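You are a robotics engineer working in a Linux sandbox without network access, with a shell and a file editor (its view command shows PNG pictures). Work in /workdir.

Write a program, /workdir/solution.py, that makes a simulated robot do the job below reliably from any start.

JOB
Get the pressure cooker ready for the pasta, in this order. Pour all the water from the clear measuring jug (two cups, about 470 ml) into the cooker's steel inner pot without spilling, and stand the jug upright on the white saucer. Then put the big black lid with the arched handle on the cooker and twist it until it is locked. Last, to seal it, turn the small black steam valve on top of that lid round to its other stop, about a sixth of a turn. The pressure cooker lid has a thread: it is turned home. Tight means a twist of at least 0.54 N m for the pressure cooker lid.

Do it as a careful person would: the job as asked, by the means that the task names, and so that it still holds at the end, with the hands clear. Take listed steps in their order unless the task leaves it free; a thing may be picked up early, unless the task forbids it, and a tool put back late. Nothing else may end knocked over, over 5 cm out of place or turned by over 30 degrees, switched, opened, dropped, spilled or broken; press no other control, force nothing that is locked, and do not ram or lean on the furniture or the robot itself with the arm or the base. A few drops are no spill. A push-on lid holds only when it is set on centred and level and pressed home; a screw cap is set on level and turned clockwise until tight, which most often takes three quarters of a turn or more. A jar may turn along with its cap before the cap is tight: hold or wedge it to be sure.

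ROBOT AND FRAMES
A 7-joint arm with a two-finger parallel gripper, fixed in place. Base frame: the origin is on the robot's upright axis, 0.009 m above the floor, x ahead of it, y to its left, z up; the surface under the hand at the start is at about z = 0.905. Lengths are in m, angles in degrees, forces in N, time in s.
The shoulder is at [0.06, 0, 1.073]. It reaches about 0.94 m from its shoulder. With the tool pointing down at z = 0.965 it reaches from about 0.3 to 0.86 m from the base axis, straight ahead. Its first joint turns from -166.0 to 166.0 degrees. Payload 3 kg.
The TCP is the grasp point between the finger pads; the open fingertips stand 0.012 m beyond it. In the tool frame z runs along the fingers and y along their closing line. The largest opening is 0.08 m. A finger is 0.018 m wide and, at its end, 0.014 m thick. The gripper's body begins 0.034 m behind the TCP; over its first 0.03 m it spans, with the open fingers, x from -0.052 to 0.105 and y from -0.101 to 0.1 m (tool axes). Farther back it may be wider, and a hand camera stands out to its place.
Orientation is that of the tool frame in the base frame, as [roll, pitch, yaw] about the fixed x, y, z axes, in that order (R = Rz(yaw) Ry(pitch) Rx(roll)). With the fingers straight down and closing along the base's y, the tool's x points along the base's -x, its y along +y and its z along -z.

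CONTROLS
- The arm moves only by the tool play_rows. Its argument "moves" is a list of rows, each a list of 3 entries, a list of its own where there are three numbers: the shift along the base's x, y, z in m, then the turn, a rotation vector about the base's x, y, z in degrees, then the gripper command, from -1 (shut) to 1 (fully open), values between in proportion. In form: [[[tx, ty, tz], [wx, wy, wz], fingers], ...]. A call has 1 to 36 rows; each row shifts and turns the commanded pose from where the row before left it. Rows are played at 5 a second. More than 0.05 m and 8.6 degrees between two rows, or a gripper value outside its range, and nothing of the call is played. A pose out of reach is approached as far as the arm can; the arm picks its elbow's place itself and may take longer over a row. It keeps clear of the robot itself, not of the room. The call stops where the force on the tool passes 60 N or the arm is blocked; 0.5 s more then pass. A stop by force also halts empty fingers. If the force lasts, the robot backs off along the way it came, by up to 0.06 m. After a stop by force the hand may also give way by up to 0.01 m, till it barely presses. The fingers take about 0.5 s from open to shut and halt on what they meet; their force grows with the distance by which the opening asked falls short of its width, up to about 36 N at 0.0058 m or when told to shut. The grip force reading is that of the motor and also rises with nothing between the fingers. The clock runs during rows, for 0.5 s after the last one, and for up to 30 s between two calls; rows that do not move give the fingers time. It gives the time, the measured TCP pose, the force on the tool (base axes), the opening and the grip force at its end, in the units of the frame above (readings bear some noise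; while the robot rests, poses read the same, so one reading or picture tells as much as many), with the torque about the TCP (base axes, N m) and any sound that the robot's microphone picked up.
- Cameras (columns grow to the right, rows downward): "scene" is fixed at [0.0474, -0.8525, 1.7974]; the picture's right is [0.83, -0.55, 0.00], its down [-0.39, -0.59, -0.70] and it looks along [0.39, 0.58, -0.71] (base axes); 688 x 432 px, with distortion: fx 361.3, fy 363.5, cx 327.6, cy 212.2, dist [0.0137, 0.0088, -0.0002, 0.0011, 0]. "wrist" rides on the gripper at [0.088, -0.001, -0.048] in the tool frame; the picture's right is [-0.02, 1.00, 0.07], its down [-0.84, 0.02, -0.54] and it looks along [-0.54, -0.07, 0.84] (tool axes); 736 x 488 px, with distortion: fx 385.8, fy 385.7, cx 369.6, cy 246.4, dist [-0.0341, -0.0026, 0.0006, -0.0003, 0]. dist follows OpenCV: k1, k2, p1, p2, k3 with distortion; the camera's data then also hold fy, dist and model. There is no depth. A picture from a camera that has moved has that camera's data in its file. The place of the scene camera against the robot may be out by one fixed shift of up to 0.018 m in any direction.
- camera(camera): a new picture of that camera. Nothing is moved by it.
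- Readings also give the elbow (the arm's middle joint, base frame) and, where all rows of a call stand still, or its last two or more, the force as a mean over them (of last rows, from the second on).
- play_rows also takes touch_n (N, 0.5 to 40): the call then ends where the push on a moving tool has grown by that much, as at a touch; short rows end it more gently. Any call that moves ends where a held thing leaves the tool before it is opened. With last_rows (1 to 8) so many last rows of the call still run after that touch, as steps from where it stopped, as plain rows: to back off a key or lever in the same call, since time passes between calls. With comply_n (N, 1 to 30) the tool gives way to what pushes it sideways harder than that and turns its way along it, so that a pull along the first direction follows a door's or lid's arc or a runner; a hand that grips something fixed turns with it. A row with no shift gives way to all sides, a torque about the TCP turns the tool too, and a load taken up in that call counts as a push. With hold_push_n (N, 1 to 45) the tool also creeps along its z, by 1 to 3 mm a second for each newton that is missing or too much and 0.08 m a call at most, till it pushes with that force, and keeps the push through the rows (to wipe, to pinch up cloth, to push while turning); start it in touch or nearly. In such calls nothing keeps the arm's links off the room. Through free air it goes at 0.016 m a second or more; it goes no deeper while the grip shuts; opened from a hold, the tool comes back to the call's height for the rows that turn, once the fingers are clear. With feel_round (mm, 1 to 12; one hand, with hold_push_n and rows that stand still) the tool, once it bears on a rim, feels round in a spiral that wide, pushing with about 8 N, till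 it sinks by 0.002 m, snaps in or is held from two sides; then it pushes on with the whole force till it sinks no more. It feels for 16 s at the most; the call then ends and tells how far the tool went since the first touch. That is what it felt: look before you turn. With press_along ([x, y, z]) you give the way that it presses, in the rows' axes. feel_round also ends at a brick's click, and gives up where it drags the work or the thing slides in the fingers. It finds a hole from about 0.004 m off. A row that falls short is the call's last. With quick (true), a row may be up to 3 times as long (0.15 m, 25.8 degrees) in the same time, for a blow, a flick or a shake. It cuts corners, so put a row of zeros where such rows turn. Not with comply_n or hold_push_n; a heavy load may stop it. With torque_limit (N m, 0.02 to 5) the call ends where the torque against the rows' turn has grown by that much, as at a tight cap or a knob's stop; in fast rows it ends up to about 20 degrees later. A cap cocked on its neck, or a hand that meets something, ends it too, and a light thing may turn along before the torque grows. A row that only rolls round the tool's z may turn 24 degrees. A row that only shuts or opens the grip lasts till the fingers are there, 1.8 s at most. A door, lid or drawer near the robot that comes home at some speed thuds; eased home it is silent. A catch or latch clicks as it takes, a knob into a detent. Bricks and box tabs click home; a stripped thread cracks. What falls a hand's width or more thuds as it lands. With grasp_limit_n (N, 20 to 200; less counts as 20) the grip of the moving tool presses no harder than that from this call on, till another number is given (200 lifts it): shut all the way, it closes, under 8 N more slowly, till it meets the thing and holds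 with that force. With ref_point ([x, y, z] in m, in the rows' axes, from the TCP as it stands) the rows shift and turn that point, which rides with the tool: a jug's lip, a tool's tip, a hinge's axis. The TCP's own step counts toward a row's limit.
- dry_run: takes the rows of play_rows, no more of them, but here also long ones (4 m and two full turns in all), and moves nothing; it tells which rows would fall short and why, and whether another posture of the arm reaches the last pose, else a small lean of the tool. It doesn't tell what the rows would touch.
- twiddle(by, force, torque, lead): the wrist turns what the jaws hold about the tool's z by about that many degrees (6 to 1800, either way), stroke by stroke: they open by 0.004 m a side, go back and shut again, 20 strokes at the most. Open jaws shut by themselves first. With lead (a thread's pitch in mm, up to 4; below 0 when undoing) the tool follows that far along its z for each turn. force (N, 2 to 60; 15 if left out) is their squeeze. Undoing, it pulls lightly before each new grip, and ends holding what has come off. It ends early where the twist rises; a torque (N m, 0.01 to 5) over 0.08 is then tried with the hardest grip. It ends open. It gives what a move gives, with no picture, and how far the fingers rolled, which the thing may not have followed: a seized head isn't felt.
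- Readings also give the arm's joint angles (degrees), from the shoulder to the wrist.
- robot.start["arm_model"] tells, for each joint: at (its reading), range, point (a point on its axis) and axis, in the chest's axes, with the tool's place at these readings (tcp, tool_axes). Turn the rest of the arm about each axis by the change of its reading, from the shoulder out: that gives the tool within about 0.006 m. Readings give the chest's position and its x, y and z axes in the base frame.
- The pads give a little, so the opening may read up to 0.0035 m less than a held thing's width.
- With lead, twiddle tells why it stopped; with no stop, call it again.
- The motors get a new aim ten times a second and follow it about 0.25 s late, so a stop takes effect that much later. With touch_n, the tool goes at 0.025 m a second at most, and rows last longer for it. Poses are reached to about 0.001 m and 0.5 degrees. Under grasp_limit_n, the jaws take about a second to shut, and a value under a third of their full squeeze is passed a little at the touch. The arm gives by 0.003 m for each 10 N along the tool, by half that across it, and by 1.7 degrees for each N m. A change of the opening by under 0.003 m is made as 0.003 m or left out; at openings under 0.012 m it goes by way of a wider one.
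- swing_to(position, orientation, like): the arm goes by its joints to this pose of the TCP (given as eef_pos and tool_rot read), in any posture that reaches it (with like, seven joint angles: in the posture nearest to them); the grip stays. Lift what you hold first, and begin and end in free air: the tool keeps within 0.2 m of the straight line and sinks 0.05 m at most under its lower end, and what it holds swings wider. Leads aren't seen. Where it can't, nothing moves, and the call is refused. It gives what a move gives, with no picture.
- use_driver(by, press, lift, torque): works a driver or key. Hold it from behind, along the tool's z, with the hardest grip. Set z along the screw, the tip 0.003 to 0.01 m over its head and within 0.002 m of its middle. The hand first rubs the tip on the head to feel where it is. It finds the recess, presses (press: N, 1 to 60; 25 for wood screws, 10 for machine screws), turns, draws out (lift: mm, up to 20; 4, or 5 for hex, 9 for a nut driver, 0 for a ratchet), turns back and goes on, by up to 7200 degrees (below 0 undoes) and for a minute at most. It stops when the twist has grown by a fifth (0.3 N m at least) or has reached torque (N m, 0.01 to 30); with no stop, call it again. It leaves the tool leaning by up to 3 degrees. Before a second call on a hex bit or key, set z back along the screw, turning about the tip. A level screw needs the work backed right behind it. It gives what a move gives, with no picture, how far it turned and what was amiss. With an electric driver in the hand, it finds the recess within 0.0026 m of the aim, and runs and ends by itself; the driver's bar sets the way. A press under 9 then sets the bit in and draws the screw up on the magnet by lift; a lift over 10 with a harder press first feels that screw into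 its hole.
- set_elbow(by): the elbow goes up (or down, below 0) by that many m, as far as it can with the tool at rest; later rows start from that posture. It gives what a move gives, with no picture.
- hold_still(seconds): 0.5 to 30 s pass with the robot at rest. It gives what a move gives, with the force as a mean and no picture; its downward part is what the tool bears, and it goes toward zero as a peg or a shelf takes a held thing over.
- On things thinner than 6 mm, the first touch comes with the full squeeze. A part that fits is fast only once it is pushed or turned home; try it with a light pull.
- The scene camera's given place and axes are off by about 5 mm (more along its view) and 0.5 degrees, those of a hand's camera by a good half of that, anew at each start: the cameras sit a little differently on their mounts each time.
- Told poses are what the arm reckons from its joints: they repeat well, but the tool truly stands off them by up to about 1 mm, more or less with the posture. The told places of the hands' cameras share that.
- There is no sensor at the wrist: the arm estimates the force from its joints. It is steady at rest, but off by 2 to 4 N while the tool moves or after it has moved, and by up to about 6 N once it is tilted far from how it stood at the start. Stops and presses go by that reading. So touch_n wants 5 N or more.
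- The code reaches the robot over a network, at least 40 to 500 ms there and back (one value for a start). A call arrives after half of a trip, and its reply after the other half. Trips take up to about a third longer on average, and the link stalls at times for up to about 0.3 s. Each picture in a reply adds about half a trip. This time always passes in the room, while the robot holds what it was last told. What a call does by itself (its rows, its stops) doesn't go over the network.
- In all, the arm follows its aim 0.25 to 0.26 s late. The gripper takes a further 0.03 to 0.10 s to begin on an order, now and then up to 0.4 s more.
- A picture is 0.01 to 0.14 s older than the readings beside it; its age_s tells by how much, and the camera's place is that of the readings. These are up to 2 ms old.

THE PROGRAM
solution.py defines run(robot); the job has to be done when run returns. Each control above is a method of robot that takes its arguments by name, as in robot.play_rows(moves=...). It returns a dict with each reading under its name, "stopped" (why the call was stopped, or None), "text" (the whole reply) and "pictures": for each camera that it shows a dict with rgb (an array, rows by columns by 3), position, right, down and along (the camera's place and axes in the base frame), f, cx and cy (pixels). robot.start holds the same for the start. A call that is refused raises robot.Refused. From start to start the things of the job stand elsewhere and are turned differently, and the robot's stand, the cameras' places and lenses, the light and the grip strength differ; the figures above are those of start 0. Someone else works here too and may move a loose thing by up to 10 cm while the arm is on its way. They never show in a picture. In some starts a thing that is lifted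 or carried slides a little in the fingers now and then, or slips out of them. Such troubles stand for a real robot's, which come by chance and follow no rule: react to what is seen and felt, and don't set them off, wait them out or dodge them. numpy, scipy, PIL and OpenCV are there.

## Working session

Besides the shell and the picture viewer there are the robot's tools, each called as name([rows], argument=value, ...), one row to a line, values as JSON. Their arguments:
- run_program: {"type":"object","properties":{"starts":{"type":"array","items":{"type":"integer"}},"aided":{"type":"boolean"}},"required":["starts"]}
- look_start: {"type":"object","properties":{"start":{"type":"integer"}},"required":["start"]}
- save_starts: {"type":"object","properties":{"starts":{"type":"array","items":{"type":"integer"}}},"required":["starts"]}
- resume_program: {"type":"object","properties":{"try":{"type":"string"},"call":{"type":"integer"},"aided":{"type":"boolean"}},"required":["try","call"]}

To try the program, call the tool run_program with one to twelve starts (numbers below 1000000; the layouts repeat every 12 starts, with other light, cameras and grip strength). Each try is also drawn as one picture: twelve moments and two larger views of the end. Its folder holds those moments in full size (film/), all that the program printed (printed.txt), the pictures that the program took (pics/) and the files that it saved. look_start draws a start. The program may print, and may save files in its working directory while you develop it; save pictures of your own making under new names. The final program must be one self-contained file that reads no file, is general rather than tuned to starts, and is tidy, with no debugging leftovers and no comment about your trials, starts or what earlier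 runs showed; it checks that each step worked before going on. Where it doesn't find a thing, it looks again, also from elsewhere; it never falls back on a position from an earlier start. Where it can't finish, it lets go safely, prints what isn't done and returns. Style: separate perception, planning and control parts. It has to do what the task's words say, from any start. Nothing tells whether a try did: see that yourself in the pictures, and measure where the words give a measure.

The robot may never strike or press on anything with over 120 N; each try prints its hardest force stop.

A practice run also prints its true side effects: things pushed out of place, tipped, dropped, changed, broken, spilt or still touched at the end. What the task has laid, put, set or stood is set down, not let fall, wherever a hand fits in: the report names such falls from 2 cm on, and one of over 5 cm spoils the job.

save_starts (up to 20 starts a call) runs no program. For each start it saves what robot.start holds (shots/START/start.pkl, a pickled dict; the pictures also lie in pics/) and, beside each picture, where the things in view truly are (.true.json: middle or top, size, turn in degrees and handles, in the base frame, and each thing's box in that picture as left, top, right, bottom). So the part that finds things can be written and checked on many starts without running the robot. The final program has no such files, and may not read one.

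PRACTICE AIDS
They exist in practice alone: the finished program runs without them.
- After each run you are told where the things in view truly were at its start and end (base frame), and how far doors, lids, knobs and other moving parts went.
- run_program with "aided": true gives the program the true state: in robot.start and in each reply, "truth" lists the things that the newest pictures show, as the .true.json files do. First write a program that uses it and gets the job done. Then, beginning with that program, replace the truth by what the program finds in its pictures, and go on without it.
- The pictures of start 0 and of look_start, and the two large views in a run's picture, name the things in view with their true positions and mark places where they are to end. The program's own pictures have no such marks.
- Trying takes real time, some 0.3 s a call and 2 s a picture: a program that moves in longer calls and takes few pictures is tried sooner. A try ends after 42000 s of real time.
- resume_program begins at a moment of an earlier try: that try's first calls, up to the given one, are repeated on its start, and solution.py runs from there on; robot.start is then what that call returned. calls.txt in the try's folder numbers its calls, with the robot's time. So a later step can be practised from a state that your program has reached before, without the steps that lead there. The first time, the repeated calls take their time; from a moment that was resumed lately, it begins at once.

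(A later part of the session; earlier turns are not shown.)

```bash
cd /workdir && ls runs | tail -5 && cat runs/017_start24/printed.txt | cut -c1-220
```

```text
014_start23
015_start23
016_start23
017_start24
017_start30
1 1.9 travel [ 0.3901 -0.1084  1.3857] F [1.8, -0.5, 0.7] M [0.01, 0.36, 0.05] 0.08 0.0 [ -7 -18  -8  88  -3 125  -2] 
2 camera wrist
   find_pot [ 0.5885 -0.1526  1.1341] yaw 0.0 score 1.00
3 5.3 travel [ 0.5134 -0.2613  1.3321] F [-0.9, -1.0, -0.3] M [0.1, 0.05, 0.01] 0.08 0.1 [ -5  -3 -25  83   2  99 -79] 
4 camera wrist
5 8.6 travel [ 0.5876 -0.1612  1.264 ] F [-0.7, 2.4, 0.1] M [-0.24, -0.06, 0.05] 0.08 0.1 [ -2  23 -21  58   6 125  -6] 
6 camera wrist
7 11.9 travel [ 0.5568 -0.0715  1.3021] F [-0.9, 0.2, -3.5] M [0.07, -0.13, -0.07] 0.08 0.1 [  8  -8 -15  94  -2  94  70] 
8 camera wrist
   find_pot [ 0.5887 -0.1522  1.134 ] yaw 0.0 score 1.00
   calibrate_on_pot [ 0.5898 -0.1527  1.1359] yaw 0.0 score 0.97 ; [-0.0006  0.002  -0.0015  0.0874  0.1061 -0.0478]
Done: find the cooker.
9 15.7 travel [ 0.243  -0.2967  1.3793] F [1.8, -1.4, 0.1] M [0.04, 0.34, 0.0] 0.08 0.1 [  1 -26 -38  88 -13 126  14] 
10 camera wrist
   find_saucer [ 0.1565 -0.4735  0.905 ] yaw 0.0 score 1.00
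Done: find the saucer.
11 17.8 travel [ 0.2433 -0.2965  1.3802] F [1.9, -0.8, 0.8] M [0.01, 0.32, -0.04] 0.08 0.0 [  1 -26 -38  88 -13 127  14] 
12 camera wrist
   find_jug [ 0.2168 -0.2788  0.9049] yaw -268.5 score 0.66 water 0.0655
13 21.0 travel [ 0.201  -0.2793  1.2126] F [1.8, -0.1, 0.1] M [-0.01, 0.27, 0.21] 0.08 0.0 [ -6 -35 -42 119 -13 116  21] 
14 camera wrist
   find_jug [ 0.2172 -0.2792  0.9049] yaw -268.4 score 0.68 water 0.0646
15 24.6 travel [ 0.1108 -0.2837  1.1875] F [-0.8, -0.2, 0.5] M [0.03, 0.07, -0.04] 0.08 0.1 [ -3 -75 -38 139 -40 112 -23] 
16 camera wrist
17 29.1 travel [ 0.2497 -0.1773  1.1874] F [-0.5, -1.6, 0.5] M [0.15, 0.04, 0.05] 0.08 0.1 [-15 -59 -19 146 -12  92  90] 
18 camera wrist
   orient_jug [ 0.2171 -0.2791  0.9052] yaw -268.4 score 0.77 water 0.0646
19 dry every row is in reach
20 37.3 travel [ 0.2146 -0.1848  1.0684] F [0.2, 0.4, -0.5] M [-0.01, 0.07, 0.08] 0.0402 0.1 [  9 -87 -41 164 -46  99 -94] 
21 camera wrist
   fit_jug [ 0.2166 -0.2783  0.9052] yaw -268.6 score 0.71 water 0.0645
22 41.0 take_jug [ 0.2151 -0.1847  1.0185] F [-1.4, 0.9, -0.8] M [-0.04, 0.01, 0.09] 0.0402 0.0 [  2 -86 -47 170 -50  92 -96] 
23 42.4 take_jug [ 0.215  -0.1846  1.0185] F [-1.5, 0.2, -0.5] M [-0.04, 0.0, 0.02] 0.0109 50.4 [  2 -86 -47 170 -50  92 -96] 
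24 camera wrist
   fit_jug [ 0.2167 -0.2778  0.9052] yaw -268.8 score 0.60 water 0.0643
25 48.1 take_jug [ 0.2157 -0.2244  1.1621] F [-0.4, -1.2, -6.5] M [0.48, 0.08, -0.08] 0.0109 50.5 [  14  -74  -43  140  -29  107 -101] 
26 53.5 take_jug [ 0.2159 -0.2247  1.323 ] F [1.2, -0.5, -7.9] M [0.54, 0.14, 0.07] 0.0109 50.3 [  20  -61  -35  113  -20  121 -100] 
27 camera wrist
   track True [ 0.2  0.  -0.1 -0.1] 0.96
28 59.6 pour [ 0.5731 -0.3157  1.3409] F [0.0, -0.4, -7.4] M [0.51, -0.04, 0.03] 0.0109 50.4 [ 127  -41 -121   24  -27  128 -103] 
29 camera wrist
   track True [ 1.8  0.6 -0.2 -0.5] 0.9
   find_pot [ 0.5898 -0.1529  1.1358] yaw 0.0 score 0.92
30 camera scene
   find_pot [ 0.6013 -0.1468  1.1358] yaw 0.0 score 0.71
31 66.3 pour [0.6119 0.0491 1.3203] F [-0.2, -1.7, -8.4] M [0.69, -0.01, -0.06] 0.0109 50.1 [101 -10 -92  81   2  95 -75] 
32 camera scene
   find_pot [ 0.6015 -0.1451  1.1359] yaw 0.0 score 0.93
33 camera wrist
   track True [ 2.1  0.6 -0.1  0.3] 0.94
34 70.7 pour [0.6085 0.0347 1.3351] F [-0.2, -1.4, -6.9] M [0.28, 0.1, -0.02] 0.0109 49.9 [ 86 -18 -80  87  15  89 -77] 
35 77.4 pour [ 0.6026 -0.0352  1.3263] F [0.1, -1.1, -3.3] M [-0.06, 0.14, 0.15] 0.0109 49.8 [ 81 -38 -79  98  28  81 -85] 
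36 84.1 pour [ 0.5909 -0.1319  1.323 ] F [2.3, -1.5, -2.6] M [-0.16, 0.27, 0.32] 0.0109 49.6 [ 80 -58 -84 101  42  82 -92] 
37 85.7 pour [ 0.5921 -0.1316  1.3219] F [1.5, -2.7, -2.6] M [-0.21, 0.23, 0.21] 0.0109 50.4 [ 80 -58 -84 100  42  82 -92] 
38 88.4 pour [ 0.5921 -0.1317  1.3219] F [1.5, -2.7, -2.7] M [-0.23, 0.2, 0.21] 0.0109 50.6 [ 80 -58 -84 100  42  82 -92] 
39 camera wrist
   track True [ 2.   0.5  0.2 -0.6] 0.98
   support 1.0
40 95.5 pour [0.611  0.0488 1.2795] F [-0.1, -0.1, -0.3] M [0.29, 0.0, 0.06] 0.0109 50.4 [111  -8 -98  86 -14  95 -72] 
Done: pour the water into the pot.
41 camera wrist
   track True [ 2.   0.7 -0.5  0.6] 0.97
42 102.3 hover_over_saucer [ 0.1554 -0.4798  1.2832] F [-0.5, 0.6, -3.2] M [0.12, 0.08, -0.21] 0.0109 50.1 [  57   20 -144  105   10   85 -169] 
43 camera wrist
   track True [ 2.1  0.5  0.1 -0.5] 0.95
   find_saucer [ 0.1572 -0.4739  0.9051] yaw 0.0 score 0.99
44 106.3 hover_over_saucer [ 0.1708 -0.3816  1.0632] F [0.0, 1.9, -1.5] M [0.0, 0.0, -0.01] 0.0109 49.5 [  65   37 -140  149   25   58 -176] 
45 camera wrist
   track True [ 2.2  0.2  0.1 -0.1] 0.98
   find_saucer [ 0.1568 -0.4736  0.9052] yaw 0.0 score 0.97
46 108.6 stand_jug_on_saucer [ 0.1702 -0.3817  1.0499] F [1.1, -1.0, -1.1] M [0.37, 0.27, -0.02] 0.0109 49.4 [  65   37 -140  151   26   55 -176] 
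47 112.3 stand_jug_on_saucer [ 0.1696 -0.3821  1.0295] F [0.1, 0.7, -0.6] M [0.05, 0.12, 0.1] 0.0109 49.7 [  64   35 -138  152   26   52 -176] {'stopped in row 15': 'the force on the tool changed by as much as was asked;
48 113.8 let_go [ 0.1697 -0.382   1.0291] F [-1.1, 0.7, -0.8] M [0.05, -0.06, 0.11] 0.0402 0.1 [  64   35 -138  152   26   52 -175] 
49 116.0 let_go [ 0.1697 -0.3814  1.1989] F [-1.1, 0.7, 0.6] M [-0.07, -0.14, -0.05] 0.0402 0.0 [  63   41 -147  132   21   78 -175] 
50 118.7 travel [ 0.118  -0.5044  1.188 ] F [-1.4, 1.1, 0.4] M [-0.01, -0.15, 0.07] 0.08 0.1 [  29   31 -119  117   10   71 -116] 
51 camera wrist
   find_saucer [ 0.157  -0.4753  0.9052] yaw 0.0 score 1.00
   find_jug [ 0.1572 -0.4758  0.9146] yaw 81.9 score 0.86
Done: stand the jug on the saucer.
52 123.0 travel [ 0.2429 -0.2957  1.3806] F [0.6, -1.9, -3.2] M [0.24, 0.21, -0.01] 0.08 0.0 [  25   48 -134   86   27  135  -50] 
53 camera wrist
   find_lid [ 0.5949 -0.1548  0.9049] yaw 8.3 score 0.21
54 camera scene
   find_lid [ 0.7802 -0.4995  0.9051] yaw 27.7 score 0.81
55 127.6 travel [ 0.5642 -0.1569  1.303 ] F [-1.3, -1.8, -0.9] M [0.22, -0.07, 0.08] 0.08 0.1 [  28   54 -110   57   52  140  -36] 
56 camera wrist
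   find_pot [ 0.5899 -0.1526  1.1361] yaw 0.0 score 1.00
57 130.9 measure_lid [ 0.5602 -0.4315  1.2053] F [-0.8, 1.8, -2.6] M [-0.16, 0.02, 0.01] 0.08 0.1 [  10   58 -101   74   66  105  -60] 
58 camera wrist
59 133.6 measure_lid [ 0.6276 -0.3926  1.1747] F [-0.3, -0.7, -1.2] M [0.12, 0.03, -0.06] 0.08 0.0 [  13   64 -101   70   70  103  -13] 
60 camera wrist
   find_lid [ 0.7652 -0.5024  0.9049] yaw 27.6 score 0.69
   fit_lid [ 0.7653 -0.5025  0.9049] yaw 27.6 score 0.73
   orient_lid [ 0.7653 -0.5025  0.9049] yaw -152.4
61 camera scene
   find_pot [ 0.6008 -0.1456  1.1362] yaw 0.0 score 0.97
62 dry every row is in reach
63 136.9 take_lid [ 0.7228 -0.4475  1.0882] F [-0.5, 0.9, -0.8] M [-0.06, 0.09, 0.02] 0.064 0.1 [  4  76 -96  58  80  85   4] {'stopped in row 7': 'the arm was blocked (forearm on something outside); the comm'}
Setback: stopped in row 7: the arm was blocked (forearm on something outside); the commanded pose is now the measured one.
64 138.1 let_go [ 0.7226 -0.4479  1.0882] F [-0.5, 0.9, -0.8] M [-0.05, 0.07, 0.02] 0.064 0.0 [  4  76 -96  58  80  85   4] 
65 139.6 let_go [ 0.7222 -0.4484  1.1172] F [-0.1, 0.3, -1.8] M [0.04, 0.08, -0.11] 0.064 0.0 [  2  73 -96  54  78  87   6] 
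66 141.5 free_hand [ 0.6397 -0.3927  1.1955] F [-1.5, 0.4, -2.3] M [0.03, -0.13, -0.08] 0.064 0.1 [  21   69 -107   79   72   92   -5] 
67 145.1 travel [ 0.2432 -0.2952  1.38  ] F [-0.2, -0.8, -0.6] M [0.05, 0.07, -0.06] 0.08 0.2 [  29   46 -134   86   25  134  -46] 
68 camera wrist
   find_lid [ 0.6085 -0.1487  0.9049] yaw -192.1 score 0.24
69 camera scene
   find_lid [ 0.7802 -0.4996  0.9051] yaw 27.6 score 0.81
70 149.5 travel [ 0.5645 -0.1568  1.3029] F [1.3, -0.5, 0.3] M [-0.04, 0.17, 0.02] 0.08 0.0 [  30   50 -105   58   47  137  -34] 
71 camera wrist
   find_pot [ 0.59   -0.1531  1.1364] yaw 0.0 score 1.00
72 152.6 measure_lid [ 0.5599 -0.4306  1.2056] F [0.3, 1.1, -1.2] M [-0.14, 0.05, -0.05] 0.08 0.0 [ 11  54 -97  74  60 102 -59] 
73 camera wrist
74 155.3 measure_lid [ 0.6275 -0.3941  1.1743] F [-0.4, 1.2, -1.7] M [-0.17, -0.02, 0.01] 0.08 0.1 [ 14  61 -97  71  65 100 -13] 
75 camera wrist
   find_lid [ 0.7656 -0.5022  0.9049] yaw 27.7 score 0.67
   fit_lid [ 0.7657 -0.5024  0.9048] yaw 27.7 score 0.72
   orient_lid [ 0.7657 -0.5024  0.9048] yaw -152.3
76 camera scene
   find_pot [ 0.601  -0.146   1.1365] yaw 0.0 score 0.97
77 dry every row is in reach
78 158.9 take_lid [ 0.7357 -0.4542  1.0802] F [-0.1, 1.6, -2.8] M [-0.13, -0.03, -0.04] 0.064 0.0 [  2  74 -92  55  76  80   7] {'stopped in row 7': 'the arm was blocked (forearm on something outside); the comm'}
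Setback: stopped in row 7: the arm was blocked (forearm on something outside); the commanded pose is now the measured one.
79 160.0 let_go [ 0.7354 -0.4546  1.0803] F [-0.6, 1.1, -2.8] M [-0.09, -0.09, -0.01] 0.064 0.0 [  2  74 -92  55  76  80   7] 
80 161.5 let_go [ 0.7355 -0.4542  1.1092] F [-0.4, 3.1, -2.1] M [-0.3, -0.01, -0.1] 0.064 0.1 [ -1  72 -92  49  74  84   9] 
81 163.6 free_hand [ 0.6413 -0.3899  1.1946] F [-0.1, -0.6, -0.7] M [0.19, 0.05, -0.15] 0.064 0.1 [  23   66 -104   81   69   87   -3] 
82 167.2 travel [ 0.2429 -0.2961  1.3802] F [0.3, -2.0, -0.1] M [0.16, 0.11, -0.02] 0.08 0.0 [  34   42 -133   87   23  132  -42] 
83 camera wrist
   find_lid [ 0.6076 -0.1495  0.9049] yaw -193.2 score 0.22
84 camera scene
   find_lid [ 0.7801 -0.4996  0.905 ] yaw 27.9 score 0.81
85 171.8 travel [ 0.5644 -0.1569  1.3042] F [0.3, -1.6, -1.1] M [0.14, 0.09, -0.03] 0.08 0.0 [  31   47 -101   58   44  135  -32] 
86 camera wrist
   find_pot [ 0.5893 -0.1538  1.1364] yaw 0.0 score 1.00
87 175.7 measure_lid [ 0.5604 -0.4309  1.2047] F [-1.3, 1.6, -2.2] M [-0.13, -0.06, -0.06] 0.08 0.1 [ 12  50 -92  74  56  99 -57] 
88 camera wrist
89 179.0 measure_lid [ 0.6264 -0.394   1.1743] F [-0.4, -0.5, 0.2] M [0.04, 0.08, 0.04] 0.08 0.0 [ 14  57 -93  71  60  98 -12] 
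90 camera wrist
   find_lid [ 0.7653 -0.5023  0.9049] yaw 27.6 score 0.69
   fit_lid [ 0.7654 -0.5024  0.9047] yaw 27.6 score 0.73
   orient_lid [ 0.7654 -0.5024  0.9047] yaw -152.4
91 camera scene
   find_pot [ 0.6006 -0.1468  1.1364] yaw 0.0 score 0.99
92 dry every row is in reach
93 182.7 take_lid [ 0.7434 -0.459   1.0703] F [-0.1, 0.2, -1.8] M [-0.09, 0.09, -0.04] 0.064 0.1 [  1  73 -87  53  71  77  10] {'stopped in row 7': 'the arm was blocked (forearm on something outside); the comm'}
Setback: stopped in row 7: the arm was blocked (forearm on something outside); the commanded pose is now the measured one.
94 183.8 let_go [ 0.7433 -0.4593  1.0703] F [0.1, 0.3, -1.9] M [-0.09, 0.12, -0.05] 0.064 0.0 [  1  73 -87  53  71  77  10] 
95 185.4 let_go [ 0.7432 -0.4583  1.0991] F [0.3, 1.3, -1.6] M [-0.09, 0.12, -0.09] 0.064 0.1 [ -2  71 -87  48  70  80  12] 
96 187.3 free_hand [ 0.641  -0.3899  1.1955] F [-2.3, 1.3, -1.3] M [0.02, -0.15, -0.06] 0.064 0.1 [  25   62 -101   83   63   82   -1] 
97 190.8 travel [ 0.2435 -0.2967  1.3806] F [1.0, -1.1, -1.4] M [0.09, 0.15, 0.02] 0.08 0.0 [  38   39 -133   87   20  130  -39] 
98 camera wrist
   find_lid [ 0.7624 -0.5009  0.905 ] yaw 28.2 score 0.46
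99 camera scene
   find_lid [ 0.7801 -0.4996  0.905 ] yaw 27.8 score 0.80
100 195.3 travel [ 0.5633 -0.1576  1.3026] F [-0.6, -1.7, 0.8] M [0.01, 0.02, -0.01] 0.08 0.1 [ 32  44 -97  59  40 133 -30] 
101 camera wrist
   find_pot [ 0.5896 -0.1534  1.1368] yaw 0.0 score 0.99
102 198.4 measure_lid [ 0.56   -0.4312  1.2056] F [1.6, 0.2, -0.5] M [0.0, 0.18, -0.08] 0.08 0.1 [ 12  46 -89  75  51  96 -56] 
103 camera wrist
104 201.1 measure_lid [ 0.6272 -0.3925  1.1747] F [-0.9, 1.7, -0.5] M [-0.16, 0.04, -0.09] 0.08 0.1 [ 14  54 -90  71  57  96 -10] 
105 camera wrist
   find_lid [ 0.7651 -0.5023  0.9048] yaw 27.7 score 0.73
   fit_lid [ 0.7653 -0.5026  0.9046] yaw 27.6 score 0.73
   orient_lid [ 0.7653 -0.5026  0.9046] yaw -152.4
106 camera scene
   find_pot [ 0.5998 -0.1473  1.1368] yaw 0.0 score 0.99
107 dry every row is in reach
108 204.5 take_lid [ 0.7438 -0.4631  1.0585] F [-2.0, 0.9, -1.0] M [-0.02, -0.05, 0.12] 0.064 0.1 [  0  71 -81  53  66  74  10] 
109 camera wrist
   fit_lid [ 0.7661 -0.5034  0.9048] yaw -152.6 score 0.48
110 206.5 grip_lid [ 0.7458 -0.4654  1.054 ] F [1.8, 2.6, 0.6] M [-0.17, 0.3, -0.08] 0.064 0.0 [ -1  72 -80  52  66  74  11] {'stopped in row 5': 'the arm was blocked (forearm on something outside); the comm'}
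Setback: stopped in row 5: the arm was blocked (forearm on something outside); the commanded pose is now the measured one.
111 207.7 let_go [ 0.7457 -0.4655  1.0539] F [1.9, 2.7, 0.5] M [-0.15, 0.31, -0.08] 0.064 0.0 [ -1  72 -80  52  66  74  11] 
112 209.2 let_go [ 0.7456 -0.4653  1.0823] F [-1.0, 1.7, -2.5] M [-0.2, -0.13, -0.07] 0.064 0.1 [ -3  70 -80  48  64  76  12] 
113 211.3 free_hand [ 0.6391 -0.3932  1.1948] F [0.0, 0.3, -0.9] M [0.06, 0.08, -0.13] 0.064 0.0 [ 26  58 -97  83  58  78   0] 
114 214.9 travel [ 0.2435 -0.2962  1.3806] F [0.4, 1.0, -1.7] M [-0.11, 0.1, 0.07] 0.08 0.1 [  44   36 -134   87   18  129  -35] 
115 camera wrist
   find_lid [ 0.608  -0.1496  0.9049] yaw 34.1 score 0.22
116 camera scene
   find_lid [ 0.7801 -0.4996  0.905 ] yaw 27.7 score 0.80
117 219.4 travel [ 0.5642 -0.1573  1.3038] F [-0.2, -0.4, 1.5] M [-0.09, -0.01, 0.08] 0.08 0.1 [ 32  39 -91  60  35 131 -26] 
118 camera wrist
   find_pot [ 0.5889 -0.1545  1.1363] yaw 0.0 score 0.99
119 222.5 measure_lid [ 0.5604 -0.4305  1.2048] F [2.0, 1.6, -1.1] M [-0.19, 0.34, -0.04] 0.08 0.1 [ 12  42 -84  76  46  94 -54] 
120 camera wrist
121 225.2 measure_lid [ 0.6264 -0.3938  1.1748] F [-1.3, -0.4, 0.1] M [-0.02, -0.06, 0.02] 0.08 0.2 [ 14  51 -85  72  52  93  -9] 
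122 camera wrist
   find_lid [ 0.7651 -0.5025  0.9049] yaw 27.7 score 0.71
   fit_lid [ 0.7653 -0.5027  0.9047] yaw 27.6 score 0.75
   orient_lid [ 0.7653 -0.5027  0.9047] yaw -152.4
123 camera scene
   find_pot [ 0.5998 -0.1474  1.1364] yaw 0.0 score 1.00
124 dry every row is in reach
125 228.6 take_lid [ 0.7446 -0.4625  1.0587] F [-0.3, 0.2, -0.7] M [0.0, 0.06, -0.04] 0.064 0.2 [  0  69 -77  54  61  72  11] 
126 camera wrist
   fit_lid [ 0.7666 -0.5032  0.9052] yaw -152.6 score 0.51
127 231.3 grip_lid [ 0.7511 -0.4686  1.0426] F [-0.8, 1.1, -0.9] M [-0.1, 0.05, 0.0] 0.064 0.0 [ -2  70 -75  52  62  70  12] {'stopped in row 8': 'the arm was blocked (forearm on something outside); the comm'}
Setback: stopped in row 8: the arm was blocked (forearm on something outside); the commanded pose is now the measured one.
128 232.4 let_go [ 0.7511 -0.4687  1.0427] F [-0.8, 1.0, -0.9] M [-0.09, 0.03, 0.02] 0.064 0.2 [ -2  70 -75  52  62  70  12] 
129 234.0 let_go [ 0.7515 -0.4684  1.0707] F [-0.4, -0.7, -0.3] M [0.18, 0.11, -0.11] 0.064 0.2 [ -4  69 -76  48  60  73  13] 
130 236.1 free_hand [ 0.6395 -0.392   1.1951] F [-0.3, 1.2, 0.5] M [-0.11, -0.01, -0.13] 0.064 0.1 [ 28  53 -94  85  53  74   2] 
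Gave up: stopped in row 8: the arm was blocked (forearm on something outside); the commanded pose is now the measured one. Not done: put the lid on; twist the lid tight; turn the steam valve; take the hand away.
                                                                                                                                                                                                                            
```

```bash
cd /workdir && cat src/e_planning.py src/f_control.py src/g_job.py
```

```text
# ------------------------------------------------------------------------------------ planning

TRAVEL_HEIGHT = 0.29  # over the counter; clear of all that stands on it
CARRY_HEIGHT = 0.265  # the same for the underside of a carried thing
POUR_TILT = 105.0


@dataclass(frozen=True)
class Pose:
    """A pose of the tool with its closing line level.

    The heading is the azimuth of the camera's side of the hand. It isn't wrapped, as the wrist
    can't turn on for ever. A positive lean swings the fingertips toward that side.
    """
    position: np.ndarray
    heading: float
    lean: float = 0.0

    @property
    def frame(self):
        return Frame(self.position, turn(z=self.heading) @ turn(y=-self.lean) @ np.diag([1.0, -1.0, -1.0]))

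    def shifted(self, shift):
        return replace(self, position=self.position + shift)

    def at_height(self, z):
        return replace(self, position=at_height(self.position, z))

    def blend(self, other, share):
        return Pose(self.position + share * (other.position - self.position),
                    self.heading + share * (other.heading - self.heading),
                    self.lean + share * (other.lean - self.lean))


def arc(start, end):
    """A path that swings round the shoulder instead of cutting past it."""
    path = []
    for share in np.linspace(0, 1, 9)[1:]:
        pose = start.blend(end, share)
        radius = (1 - share) * span(start.position - SHOULDER) + share * span(end.position - SHOULDER)
        position = at_height(SHOULDER + toward(bearing(pose.position)) * radius, pose.position[2])
        path.append(replace(pose, position=position))
    return path


def route(start, end, height):
    """A path that goes across no lower than `height`."""
    above_start, above_end = (pose.at_height(max(pose.position[2], height)) for pose in (start, end))
    return [above_start, *arc(above_start, above_end), end]


def paced(path, step, turn_step, longest=32):
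    """Cut a path into stretches of evenly spaced poses, each stretch starting and ending gently."""
    costs = np.array([max(np.linalg.norm(b.position - a.position) / step,
                          np.hypot(b.heading - a.heading, b.lean - a.lean) / turn_step, 1e-6)
                      for a, b in zip(path, path[1:])])
    marks = np.append(0, np.cumsum(costs))
    count = int(np.ceil(marks[-1] / longest))
    length = marks[-1] / count
    speeds = np.concatenate([[1 / 3, 2 / 3], np.ones(max(int(np.ceil(length)) - 2, 0)), [2 / 3, 1 / 3]])
    for stretch in range(count):
        places = (stretch + np.cumsum(speeds) / speeds.sum()) * length
        legs = np.minimum(np.searchsorted(marks, places, "right"), len(costs)) - 1
        yield [path[leg].blend(path[leg + 1], (place - marks[leg]) / costs[leg]) for leg, place in zip(legs, places)]


def viewpoint(camera, target, side, elevation, distance):
    """The pose from which the hand camera looks at `target`, turned by `side` from the arm's own direction."""
    axis = camera.axes[:, 2]
    pose = Pose(target, bearing(target) + 180 + side, elevation - np.degrees(np.arctan2(axis[2], -axis[0])))
    return pose.shifted(-pose.frame.axes @ camera(UP * distance))


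def holding_pose(in_hand, anchor, place, heading, tilt=0.0):
    """The pose that puts the point `anchor` of a held thing at `place`, tipped toward the heading."""
    top = in_hand.axes[:, 2]
    pose = Pose(place, heading, np.degrees(np.arctan2(top[0], -top[2])) - tilt)
    return pose.shifted(-pose.frame.axes @ in_hand(anchor))


def jug_grasps(jug):
    """Grasps on the upright part of the handle with the camera over the jug, the best first."""
    position = jug([0.0945, 0, 0.113])
    return [Pose(position, wrap(jug.yaw + 180, bearing(position) + 45), lean) for lean in (4, -4, -10)]


def carrying_tilt(grip_force):
    """A weak grip can't hold the full jug level; tipped, the jug hangs more nearly under it."""
    return float(np.clip(0.8 * (72 - grip_force), 4, 22))


def jug_lift_off(in_hand, jug, heading, tilt):
    """Tip the jug over the front of its foot, then raise it off the counter."""
    toe = np.array([-JUG_FOOT, 0, 0])
    path = [holding_pose(in_hand, toe, jug(toe) + UP * 0.001, heading, t) for t in np.linspace(0, tilt, 6)]
    return path + [path[-1].shifted(UP * 0.04)]


def jug_over(in_hand, place, heading, tilt):
    """The pose that holds the jug's lowest point at the height of `place`, and its foot's middle over it."""
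    return holding_pose(in_hand, np.zeros(3), place + UP * JUG_FOOT * np.sin(np.radians(tilt)), heading, tilt)


def pouring_heading(rim):
    """Across the arm, so that pouring is a roll of the wrist."""
    return bearing(rim) + 280


def pouring_path(in_hand, rim, first_tilt, last_tilt):
    """Poses that keep the lip just short of the pot's middle, and the jug just clear of the cooker."""
    heading = pouring_heading(rim)
    lip = np.array([-jug_radius(JUG_HEIGHT), 0, JUG_HEIGHT])
    wall = jug_wall(np.arange(0, 360, 10), np.linspace(0, JUG_HEIGHT, 30))
    path = []
    for tilt in np.linspace(first_tilt, last_tilt, int(abs(last_tilt - first_tilt) / 4) + 2):
        pose = holding_pose(in_hand, lip, rim - toward(heading) * np.interp(tilt, [55, 95], [0.05, 0.03]), heading, tilt)
        points = (pose.frame @ in_hand)(wall)
        path.append(pose.shifted(UP * (rim[2] + 0.03 - points[span(points - rim) < COOKER_RADIUS, 2].min())))
    return path


def lid_grasp(lid, lean, nearer=0.0):
    heading = wrap(lid.yaw - 90, bearing(lid.origin) + 90, 180)
    return Pose(lid.origin + UP * 0.098 + toward(heading) * nearer, heading, lean)


def lid_grasps(lid):
    """Leaning grasps; a far lid is taken nearer than its middle, lest the stretched arm sink onto the cooker."""
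    nearer = np.clip(span(lid.origin - SHOULDER) - 0.825, 0, 0.024)
    return [lid_grasp(lid, lean, nearer) for lean in (-21, -28, -35, -10)]


def lid_lift(grasp):
    """Up and back toward the robot, which keeps the wrist from under anything that hangs over the counter."""
    back = -toward(bearing(grasp.position))
    return [grasp.shifted(UP * up + back * away) for up, away in ((0.05, 0.01), (0.1, 0.05), (0.27, 0.11))]


def seating_heading(in_hand, rim):
    """The heading that leaves the valve on the robot's side of the handle once the lid is twisted shut."""
    return bearing(rim) + (135 if in_hand(VALVE_PIVOT)[1] < 0 else 255)


def valve_pose(valve, angle, height):
    """The shut fingers just behind the valve's lever when that is at `angle`."""
    heading = wrap(valve.yaw, bearing(valve.origin) + 30) + angle
    return Pose(Frame.upright(valve.origin, heading)([-0.019, -0.03, height]), heading, -8)


# ------------------------------------------------------------------------------------- control

SHUT, OPEN = -1.0, 1.0


class Setback(Exception):
    """A step didn't work out."""


class Arm:
    """Moves the tool along paths of poses and keeps the latest readings."""

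    def __init__(self, robot):
        self.robot = robot
        self.fingers = OPEN
        self.mount = np.zeros(6)
        self.note(robot.start, bearing(np.array(robot.start["eef_pos"])) + 225)
        self.camera = self.tool.inverse() @ View(robot.start["pictures"]["wrist"]).camera

    def note(self, reading, near_heading=None):
        near_heading = self.pose.heading if near_heading is None else near_heading
        axes = Rotation.from_euler("xyz", reading["tool_rot"], degrees=True).as_matrix()
        heading = wrap(azimuth(axes[:, 1]) + 90, near_heading - 180)
        self.reading = reading
        self.tool = Frame(np.array(reading["eef_pos"], float), axes)
        self.pose = Pose(self.tool.origin, heading, np.degrees(np.arctan2(axes[:, 2] @ toward(heading), -axes[2, 2])))

    @property
    def width(self):
        return self.reading["grip_width"]

    @property
    def holding(self):
        return self.fingers == SHUT and self.width > 0.003

    def rows(self, poses):
        frames = [self.tool] + [pose.frame for pose in poses]
        return [[(b.origin - a.origin).tolist(),
                 Rotation.from_matrix(b.axes @ a.axes.T).as_rotvec(degrees=True).tolist(), self.fingers]
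                for a, b in zip(frames, frames[1:])]

    def still_rows(self, count):
        return [[[0, 0, 0], [0, 0, 0], self.fingers]] * count

    def move(self, path, step=0.04, turn_step=8.0, roughly=False, **limits):
        """Follow a path. Tells whether a touch or torque limit ended it; any other stop is a Setback."""
        for stretch in paced([self.pose, *path], step, turn_step):
            self.note(self.robot.play_rows(moves=self.rows(stretch), **limits), stretch[len(stretch) // 2].heading)
            stop = self.reading["stopped"]
            if stop and limits and "asked" in stop:
                return True
            if stop:
                raise Setback(stop)
            end = stretch[-1]
            if np.linalg.norm(self.pose.position - end.position) > 0.008 or abs(self.pose.heading - end.heading) > 5:
                if roughly:
                    break
                raise Setback("a pose was out of reach")
        return False

    def first_in_reach(self, poses, height):
        """The first of some poses that the arm can get to by way of that height."""
        for pose in poses:
            if "short" not in self.robot.dry_run(moves=self.rows(route(self.pose, pose, height)))["text"]:
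                return pose
        raise Setback("it is out of reach")

    def grip(self, fingers):
        self.fingers = fingers
        self.note(self.robot.play_rows(moves=self.still_rows(2)))

    def wait(self, seconds):
        self.note(self.robot.hold_still(seconds=seconds))

    def feel_for_seat(self):
        self.note(self.robot.play_rows(moves=self.still_rows(4), hold_push_n=8, feel_round=10, press_along=[0, 0, -1]))

    def picture(self):
        return View(self.robot.camera(camera="wrist")["pictures"]["wrist"], self.mount)

    def scene_picture(self):
        return View(self.robot.camera(camera="scene")["pictures"]["scene"])


# ------------------------------------------------------------------------------------- the job

ATTEMPTS = 5
TIGHT = 0.9  # N m; well over the twist that the lid needs, as the torque reading is rough


class Job:
    """The job's steps, and what has been learnt about the place so far."""

    def __init__(self, robot):
        self.arm = Arm(robot)
        self.counter = 0.91  # a first guess; measured along with the pot
        camera = View(robot.start["pictures"]["scene"]).camera
        self.middle_bearing = bearing(camera(UP * (self.counter + 0.07 - camera.origin[2]) / camera.axes[2, 2]))
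        self.rim = self.rim_in_scene = self.saucer = self.lid = None
        self.water = WATER_LEVEL
        self.tracker = None
        self.way_back = []  # poses that take the thing in the hand back to where it stood
        self.twisted = 0.0
        self.valve_sweep = VALVE_TRAVEL + 2

    # Getting about and looking.

    def travel(self, pose, **pace):
        self.arm.move(route(self.arm.pose, pose, self.counter + TRAVEL_HEIGHT), **pace)

    def look_from(self, pose):
        self.travel(pose, roughly=True)
        return self.arm.picture()

    def look_at(self, target, side, elevation, distance):
        return self.look_from(viewpoint(self.arm.camera, target, side, elevation, distance))

    def search(self, name, find, height, least, offsets=(-30, 10, -65, 35)):
        """Look over the counter from one place after another until a thing is recognised."""
        for offset in offsets:
            target = at_height(SHOULDER + toward(self.middle_bearing + offset) * 0.52, self.counter)
            sighting = find(self.look_at(target, 0, 66, 0.6), target + UP * height, 0.6)
            if sighting.score < least + 0.1:
                sighting = best_of([sighting, find(self.arm.scene_picture(), target + UP * height, 0.6)])
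            if sighting.score > least:
                return sighting.frame.origin
        raise Setback(f"the {name} wasn't found")

    def cooker_shift(self):
        """How far the fixed camera shows the cooker to have been moved since it was last measured."""
        if self.rim_in_scene is None:
            return np.zeros(3)
        pot = find_pot(self.arm.scene_picture(), self.rim_in_scene, 0.14)
        shift = at_height(pot.frame.origin - self.rim_in_scene, 0)
        if pot.score < 0.55 or span(shift) < 0.004:
            return np.zeros(3)
        self.rim, self.rim_in_scene = self.rim + shift, self.rim_in_scene + shift
        return shift

    def mark_cooker(self):
        """Note where the fixed camera shows the pot that the hand camera has just measured."""
        pot = find_pot(self.arm.scene_picture(), self.rim, 0.05)
        self.rim_in_scene = pot.frame.origin if pot.score > 0.5 else None

    def let_go(self, opening, rise):
        self.arm.grip(opening)
        self.way_back = []
        self.arm.move([self.arm.pose.shifted(UP * rise)], roughly=True)

    def free_hand(self):
        """Put back what the hand holds, open it and draw it clear."""
        arm = self.arm
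        if arm.holding and self.way_back:
            above, *descent = self.way_back
            if span(arm.pose.position - descent[-1].position) > 0.06:
                arm.move(route(arm.pose, above, above.position[2]), 0.02, 5)
            arm.move(descent, 0.005, 3, touch_n=18)
        self.let_go(max(arm.fingers, 0.5), 0.03)
        clear = arm.pose.at_height(max(arm.pose.position[2] + 0.03, self.counter + TRAVEL_HEIGHT))
        beyond = max(span(clear.position - SHOULDER) - 0.7, 0)
        arm.move([clear.shifted(-toward(bearing(clear.position)) * beyond)], roughly=True)

    # The cooker.

    def measure_cooker(self):
        rim = self.search("cooker", lambda *where: find_pot(*where, 0.01), POT_HEIGHT, 0.6, (10, -30, 35, -65))
        views = [self.look_at(rim, *angle) for angle in ((65, 48, 0.33), (0, 75, 0.22), (-60, 52, 0.28))]
        pot, mount = calibrate_on_pot(views, find_pot(views[1], rim, 0.05, 0.01).frame.origin)
        if pot.score < 0.7:
            raise Setback("the views of the cooker don't agree")
        self.rim, self.arm.mount = pot.frame.origin, mount
        self.counter = self.rim[2] - POT_HEIGHT

    def check_cooker(self, view):
        """Measure the pot anew from a view of the hand camera."""
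        pot = find_pot(view, self.rim, 0.14)
        if pot.score < 0.55:
            raise Setback("the cooker isn't to be seen where it stood")
        self.rim = pot.frame.origin

    # The jug.

    def locate_saucer(self):
        self.saucer = self.search("saucer", find_saucer, 0, 0.55)

    def measure_jug(self):
        def find(view, around, extent):
            return find_jug(view, around, extent, self.water)

        origin = self.search("jug", find, 0, 0.55)
        views = [self.look_at(origin + UP * 0.07, 0, 80, 0.33)]
        jug = find(views[0], origin, 0.14)
        views += [self.look_at(jug.frame.origin + UP * 0.07, side, 55, 0.33) for side in (55, -55)]
        jug = orient_jug(views, jug.frame.origin, jug.water)
        if jug.score < 0.55:
            raise Setback("the views of the jug don't agree")
        return jug

    def take_jug(self):
        arm = self.arm
        jug = self.measure_jug()
        arm.fingers = 0.0
        grasp = arm.first_in_reach(jug_grasps(jug.frame), self.counter + TRAVEL_HEIGHT)
        close_up = fit_jug([self.look_from(grasp.shifted(UP * 0.05))], jug.frame, jug.water)
        if close_up.score < 0.3 or span(close_up.frame.origin - jug.frame.origin) > 0.003:
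            raise Setback("the jug has been moved")
        arm.move([grasp], 0.005, touch_n=10)
        if arm.pose.position[2] > grasp.position[2] + 0.004:
            raise Setback("the hand met something on its way to the jug's handle")
        arm.grip(SHUT)
        view = arm.picture()
        held = fit_jug([view], jug.frame, jug.water)
        if not 0.007 < arm.width < 0.016 or held.score < 0.3:
            raise Setback("the fingers missed the jug's handle")
        self.tracker = JugTracker(view, held.frame, arm.tool)
        tilt = carrying_tilt(arm.reading["grip_force"]) if self.water else 0.0
        path = jug_lift_off(self.tracker.in_hand(), held.frame, grasp.heading, tilt)
        path.append(path[-1].shifted(UP * (CARRY_HEIGHT - 0.04)))
        self.way_back = path[::-1]
        arm.move(path, 0.008, 3)

    def follow_jug(self):
        """Take a picture and learn from it how the jug now sits in the fingers."""
        for _ in range(3):
            view = self.arm.picture()
            if self.arm.holding and self.tracker.update(view, self.arm.tool):
                return view
            self.arm.move([replace(self.arm.pose, heading=self.arm.pose.heading - 10)], turn_step=3)
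        raise Setback("the jug isn't to be seen in the hand")

    def jug_tilt(self):
        top = (self.arm.tool @ self.tracker.in_hand()).axes[:, 2]
        return np.degrees(np.arctan2(top @ toward(self.arm.pose.heading), top[2]))

    def pour(self):
        arm = self.arm
        self.take_jug()
        self.follow_jug()
        in_hand, heading = self.tracker.in_hand, pouring_heading(self.rim)
        beside = at_height(self.rim + toward(heading) * 0.22, self.counter + CARRY_HEIGHT + 0.02)
        beside = jug_over(in_hand(), beside, heading, self.jug_tilt())
        arm.move(route(arm.pose, beside, beside.position[2] - 0.02), 0.02, 5)
        self.check_cooker(self.follow_jug())
        self.mark_cooker()
        tilt = self.jug_tilt()
        for _ in range(ATTEMPTS):
            arm.move(pouring_path(in_hand(), self.rim, tilt, tilt), 0.02)
            if not self.cooker_shift().any():
                break
        self.follow_jug()
        arm.move(pouring_path(in_hand(), self.rim, self.jug_tilt(), 40), 0.01, 3)
        arm.move(pouring_path(in_hand(), self.rim, 40, POUR_TILT), 0.01, 1.2)
        for further in (0, 6, 12):
            arm.move(pouring_path(in_hand(), self.rim, self.jug_tilt(), POUR_TILT + further), 0.01, 1.2)
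            arm.wait(2)
            view = self.follow_jug()
            if self.jug_tilt() > POUR_TILT - 5 and support(view, FOOT_EDGES.placed(arm.tool @ in_hand()), 4) > 0.45:
                self.water = None
                break
        arm.move(pouring_path(in_hand(), self.rim, self.jug_tilt(), 0), 0.02, 4)
        if self.water:
            raise Setback("the jug doesn't look empty")

    def hover_over_saucer(self, height, beyond):
        """Hold the jug over the saucer, as seen through the jug's clear bottom."""
        for _ in range(ATTEMPTS):
            heading = bearing(self.saucer) + 340
            pose = jug_over(self.tracker.in_hand(), self.saucer + UP * height + toward(heading) * beyond, heading, 0)
            self.arm.move(route(self.arm.pose, pose, pose.position[2] - height + CARRY_HEIGHT), 0.03, 7)
            saucer = find_saucer(self.follow_jug(), self.saucer, 0.15)
            if saucer.score < 0.5:
                saucer = find_saucer(self.arm.scene_picture(), self.saucer, 0.3)
            elif span(saucer.frame.origin - self.saucer) < 0.015:
                self.saucer = saucer.frame.origin
                return
            if saucer.score > 0.5:
                self.saucer = saucer.frame.origin
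        raise Setback("the saucer isn't to be seen")

    def stand_jug_on_saucer(self):
        arm = self.arm
        if not arm.holding:
            self.locate_saucer()
            self.take_jug()
        self.follow_jug()
        self.hover_over_saucer(CARRY_HEIGHT, 0.1)
        self.hover_over_saucer(0.045, 0.0)
        rest = jug_over(self.tracker.in_hand(), self.saucer + UP * SAUCER_SEAT, arm.pose.heading, 0)
        arm.move([rest.shifted(UP * 0.02)], 0.005, 2)
        arm.move([rest.shifted(-UP * 0.004)], 0.002, touch_n=6)
        if arm.pose.position[2] > rest.position[2] + 0.003:
            arm.move([rest], 0.002, touch_n=8)
        self.let_go(0.0, 0.17)
        arm.fingers = OPEN
        view = self.look_at(self.saucer + UP * 0.05, 100, 70, 0.33)
        saucer = find_saucer(view, self.saucer, 0.15).frame.origin
        jug = find_jug(view, saucer + UP * SAUCER_SEAT, 0.05, None)
        if jug.score < 0.45 or span(jug.frame.origin - saucer) > 0.008:
            raise Setback("the jug doesn't stand in the middle of the saucer")

    # The lid and its valve.

    def measure_lid(self, origin):
        views = []
        for side, short, height, heading in ((-6, 0.18, 0.30, 205), (0, 0.15, 0.27, 165)):
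            direction, distance = bearing(origin), min(span(origin - SHOULDER), 0.84)
            position = at_height(SHOULDER + toward(direction + side) * (distance - short), self.counter + height)
            self.arm.move(route(self.arm.pose, Pose(position, direction + heading, -5), position[2]), roughly=True)
            views.append(self.arm.picture())
        lid = fit_lid(views, find_lid(views[-1], origin, 0.15).frame)
        if lid.score < 0.5:
            raise Setback("the views of the lid don't agree")
        return orient_lid(views, lid.frame)

    def grip_lid(self, grasp):
        """Close on the lid's handle from just above it."""
        self.arm.move([grasp], 0.005, touch_n=10)
        if self.arm.pose.position[2] > grasp.position[2] + 0.008:
            raise Setback("the hand met something on its way to the lid's handle")
        self.arm.grip(SHUT)
        if not 0.026 < self.arm.width < 0.038:
            raise Setback("the fingers missed the lid's handle")

    def take_lid(self):
        """Lift the lid off the counter; gives its frame in the tool's."""
        arm = self.arm
        arm.fingers = OPEN
        origin = self.search("lid", find_lid, 0, 0.5)
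        self.check_cooker(self.look_at(self.rim, 0, 70, 0.26))
        lid = self.measure_lid(origin)
        self.mark_cooker()
        arm.fingers = 0.6
        grasp = arm.first_in_reach(lid_grasps(lid), self.counter)
        arm.move([grasp.shifted(-grasp.frame.axes[:, 2] * 0.06)])
        close_up = fit_lid([arm.picture()], lid)
        if close_up.score < 0.27 or span(close_up.frame.origin - lid.origin) > 0.004:
            raise Setback("the lid has been moved")
        self.grip_lid(grasp)
        in_hand = arm.tool.inverse() @ lid
        self.way_back = [*lid_lift(grasp)[::-1], grasp]
        arm.move(lid_lift(grasp), 0.012)
        return in_hand

    def lower_lid(self, in_hand, heading):
        """Bring the held lid over the pot, lower it into its seat and let go."""
        arm = self.arm
        for _ in range(ATTEMPTS):
            seat = holding_pose(in_hand, np.zeros(3), self.rim + UP * LID_SEAT, heading)
            arm.move([seat.shifted(UP * 0.04)], 0.02)
            if not self.cooker_shift().any():
                break
        arm.move([seat.shifted(-UP * 0.008)], 0.002, touch_n=14)
        if arm.pose.position[2] > seat.position[2] + 0.003:
            arm.feel_for_seat()
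        self.let_go(0.6, 0.03)

    def inspect_lid(self):
        """Look at the lid on the cooker; tells whether it sits in its seat."""
        seat = self.rim + UP * LID_SEAT
        for swivel in (0, 20):
            self.arm.move([Pose(seat + UP * 0.21, self.arm.pose.heading + swivel)])
            lid = find_lid(self.arm.picture(), seat, 0.05, 0.005)
            if lid.score > 0.45:
                self.lid = Frame.upright(lid.frame.origin, wrap(lid.frame.yaw, self.lid.yaw - 90, 180))
                return span(self.lid.origin - seat) < 0.005 and self.lid.origin[2] < seat[2] + 0.0035
        raise Setback("the lid isn't to be seen on the cooker")

    def put_lid_on(self):
        arm = self.arm
        if self.lid is None:
            in_hand = self.take_lid()
            self.lower_lid(in_hand, seating_heading(in_hand, self.rim))
            self.lid = arm.tool @ in_hand
        for _ in range(3):
            if self.inspect_lid():
                return
            grasp = lid_grasp(self.lid, 0)
            arm.move([grasp.shifted(UP * 0.04)])
            self.grip_lid(grasp)
            in_hand = arm.tool.inverse() @ self.lid
            arm.move([grasp.shifted(UP * 0.025)], 0.005)
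            self.lower_lid(in_hand, grasp.heading)
        raise Setback("the lid doesn't sit in its seat")

    def lock_lid(self):
        """Twist the lid clockwise till it is tight, in short strokes at the end, as the cooker may turn along."""
        arm = self.arm
        grasp = lid_grasp(self.lid, 0)
        arm.move([grasp.shifted(UP * 0.04)])
        self.grip_lid(grasp)
        slack, twist = arm.reading["moment"][2], 0.0
        for stroke in (42, 7, 7, 7):
            heading = arm.pose.heading
            stopped = arm.move([replace(arm.pose, heading=heading - stroke)], turn_step=1.4, torque_limit=max(1.1 - twist, 0.2))
            self.lid = Frame.upright(self.lid.origin, self.lid.yaw + arm.pose.heading - heading)
            twist = arm.reading["moment"][2] - slack
            if stopped or twist > TIGHT:
                self.let_go(0.6, 0.08)
                return
        raise Setback("the lid doesn't get tight")

    def inspect_valve(self):
        for swivel in (0, 20):
            pose = valve_pose(Frame.upright(self.lid(VALVE_PIVOT), self.lid.yaw), swivel, 0.16)
            self.arm.move([self.arm.pose.at_height(pose.position[2]), pose])
            view = self.arm.picture()
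            lid = fit_lid([view], self.lid, 0.002).frame
            valve, angle = find_valve(view, lid)
            if valve.score > 0.4:
                self.lid = lid
                return valve.frame, angle
        raise Setback("the valve isn't to be seen")

    def turn_valve(self):
        """Push the lever round, then by what is seen to be left: pushed past its stop it would undo the lid."""
        arm = self.arm
        arm.fingers = SHUT
        valve, angle = self.inspect_valve()
        sweep = VALVE_TRAVEL + 2
        for _ in range(3):
            if angle > VALVE_TRAVEL - 2:
                return
            arm.move([valve_pose(valve, angle - 3, height) for height in (0.16, 0.11)])
            if arm.move([valve_pose(valve, angle - 3, 0.078)], 0.004, touch_n=8):
                raise Setback("the fingers met something on their way to the valve")
            arm.move([valve_pose(valve, a, 0.078) for a in np.linspace(angle - 3, sweep, 16)], 0.002, 2.2)
            arm.move([valve_pose(valve, sweep - 12, 0.078)], 0.004, 4)
            angle = self.inspect_valve()[1]
            sweep += min(VALVE_TRAVEL - angle, 8) + 0.5
        raise Setback("the valve doesn't get to its stop")

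    def withdraw(self):
        pose = self.arm.pose
        self.arm.move([pose.shifted(UP * 0.04 - toward(bearing(pose.position)) * 0.08)], roughly=True)

    def attempt(self, step):
        """Carry out a step, freeing the hand and beginning anew after a setback; gives the last one, or None."""
        setbacks = (Setback, self.arm.robot.Refused)
        for _ in range(ATTEMPTS):
            try:
                return step()
            except setbacks as setback:
                trouble = str(setback)
                print(f"Setback: {trouble}.")
            try:
                self.free_hand()
            except setbacks:
                return trouble
        return trouble


def run(robot):
    job = Job(robot)
    steps = [("find the cooker", job.measure_cooker), ("find the saucer", job.locate_saucer),
             ("pour the water into the pot", job.pour), ("stand the jug on the saucer", job.stand_jug_on_saucer),
             ("put the lid on", job.put_lid_on), ("twist the lid tight", job.lock_lid),
             ("turn the steam valve", job.turn_valve), ("take the hand away", job.withdraw)]
    for index, (name, step) in enumerate(steps):
        trouble = job.attempt(step)
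        if trouble:
            print(f"Gave up: {trouble}. Not done: {'; '.join(name for name, _ in steps[index:])}.")
            return
        print(f"Done: {name}.")
```

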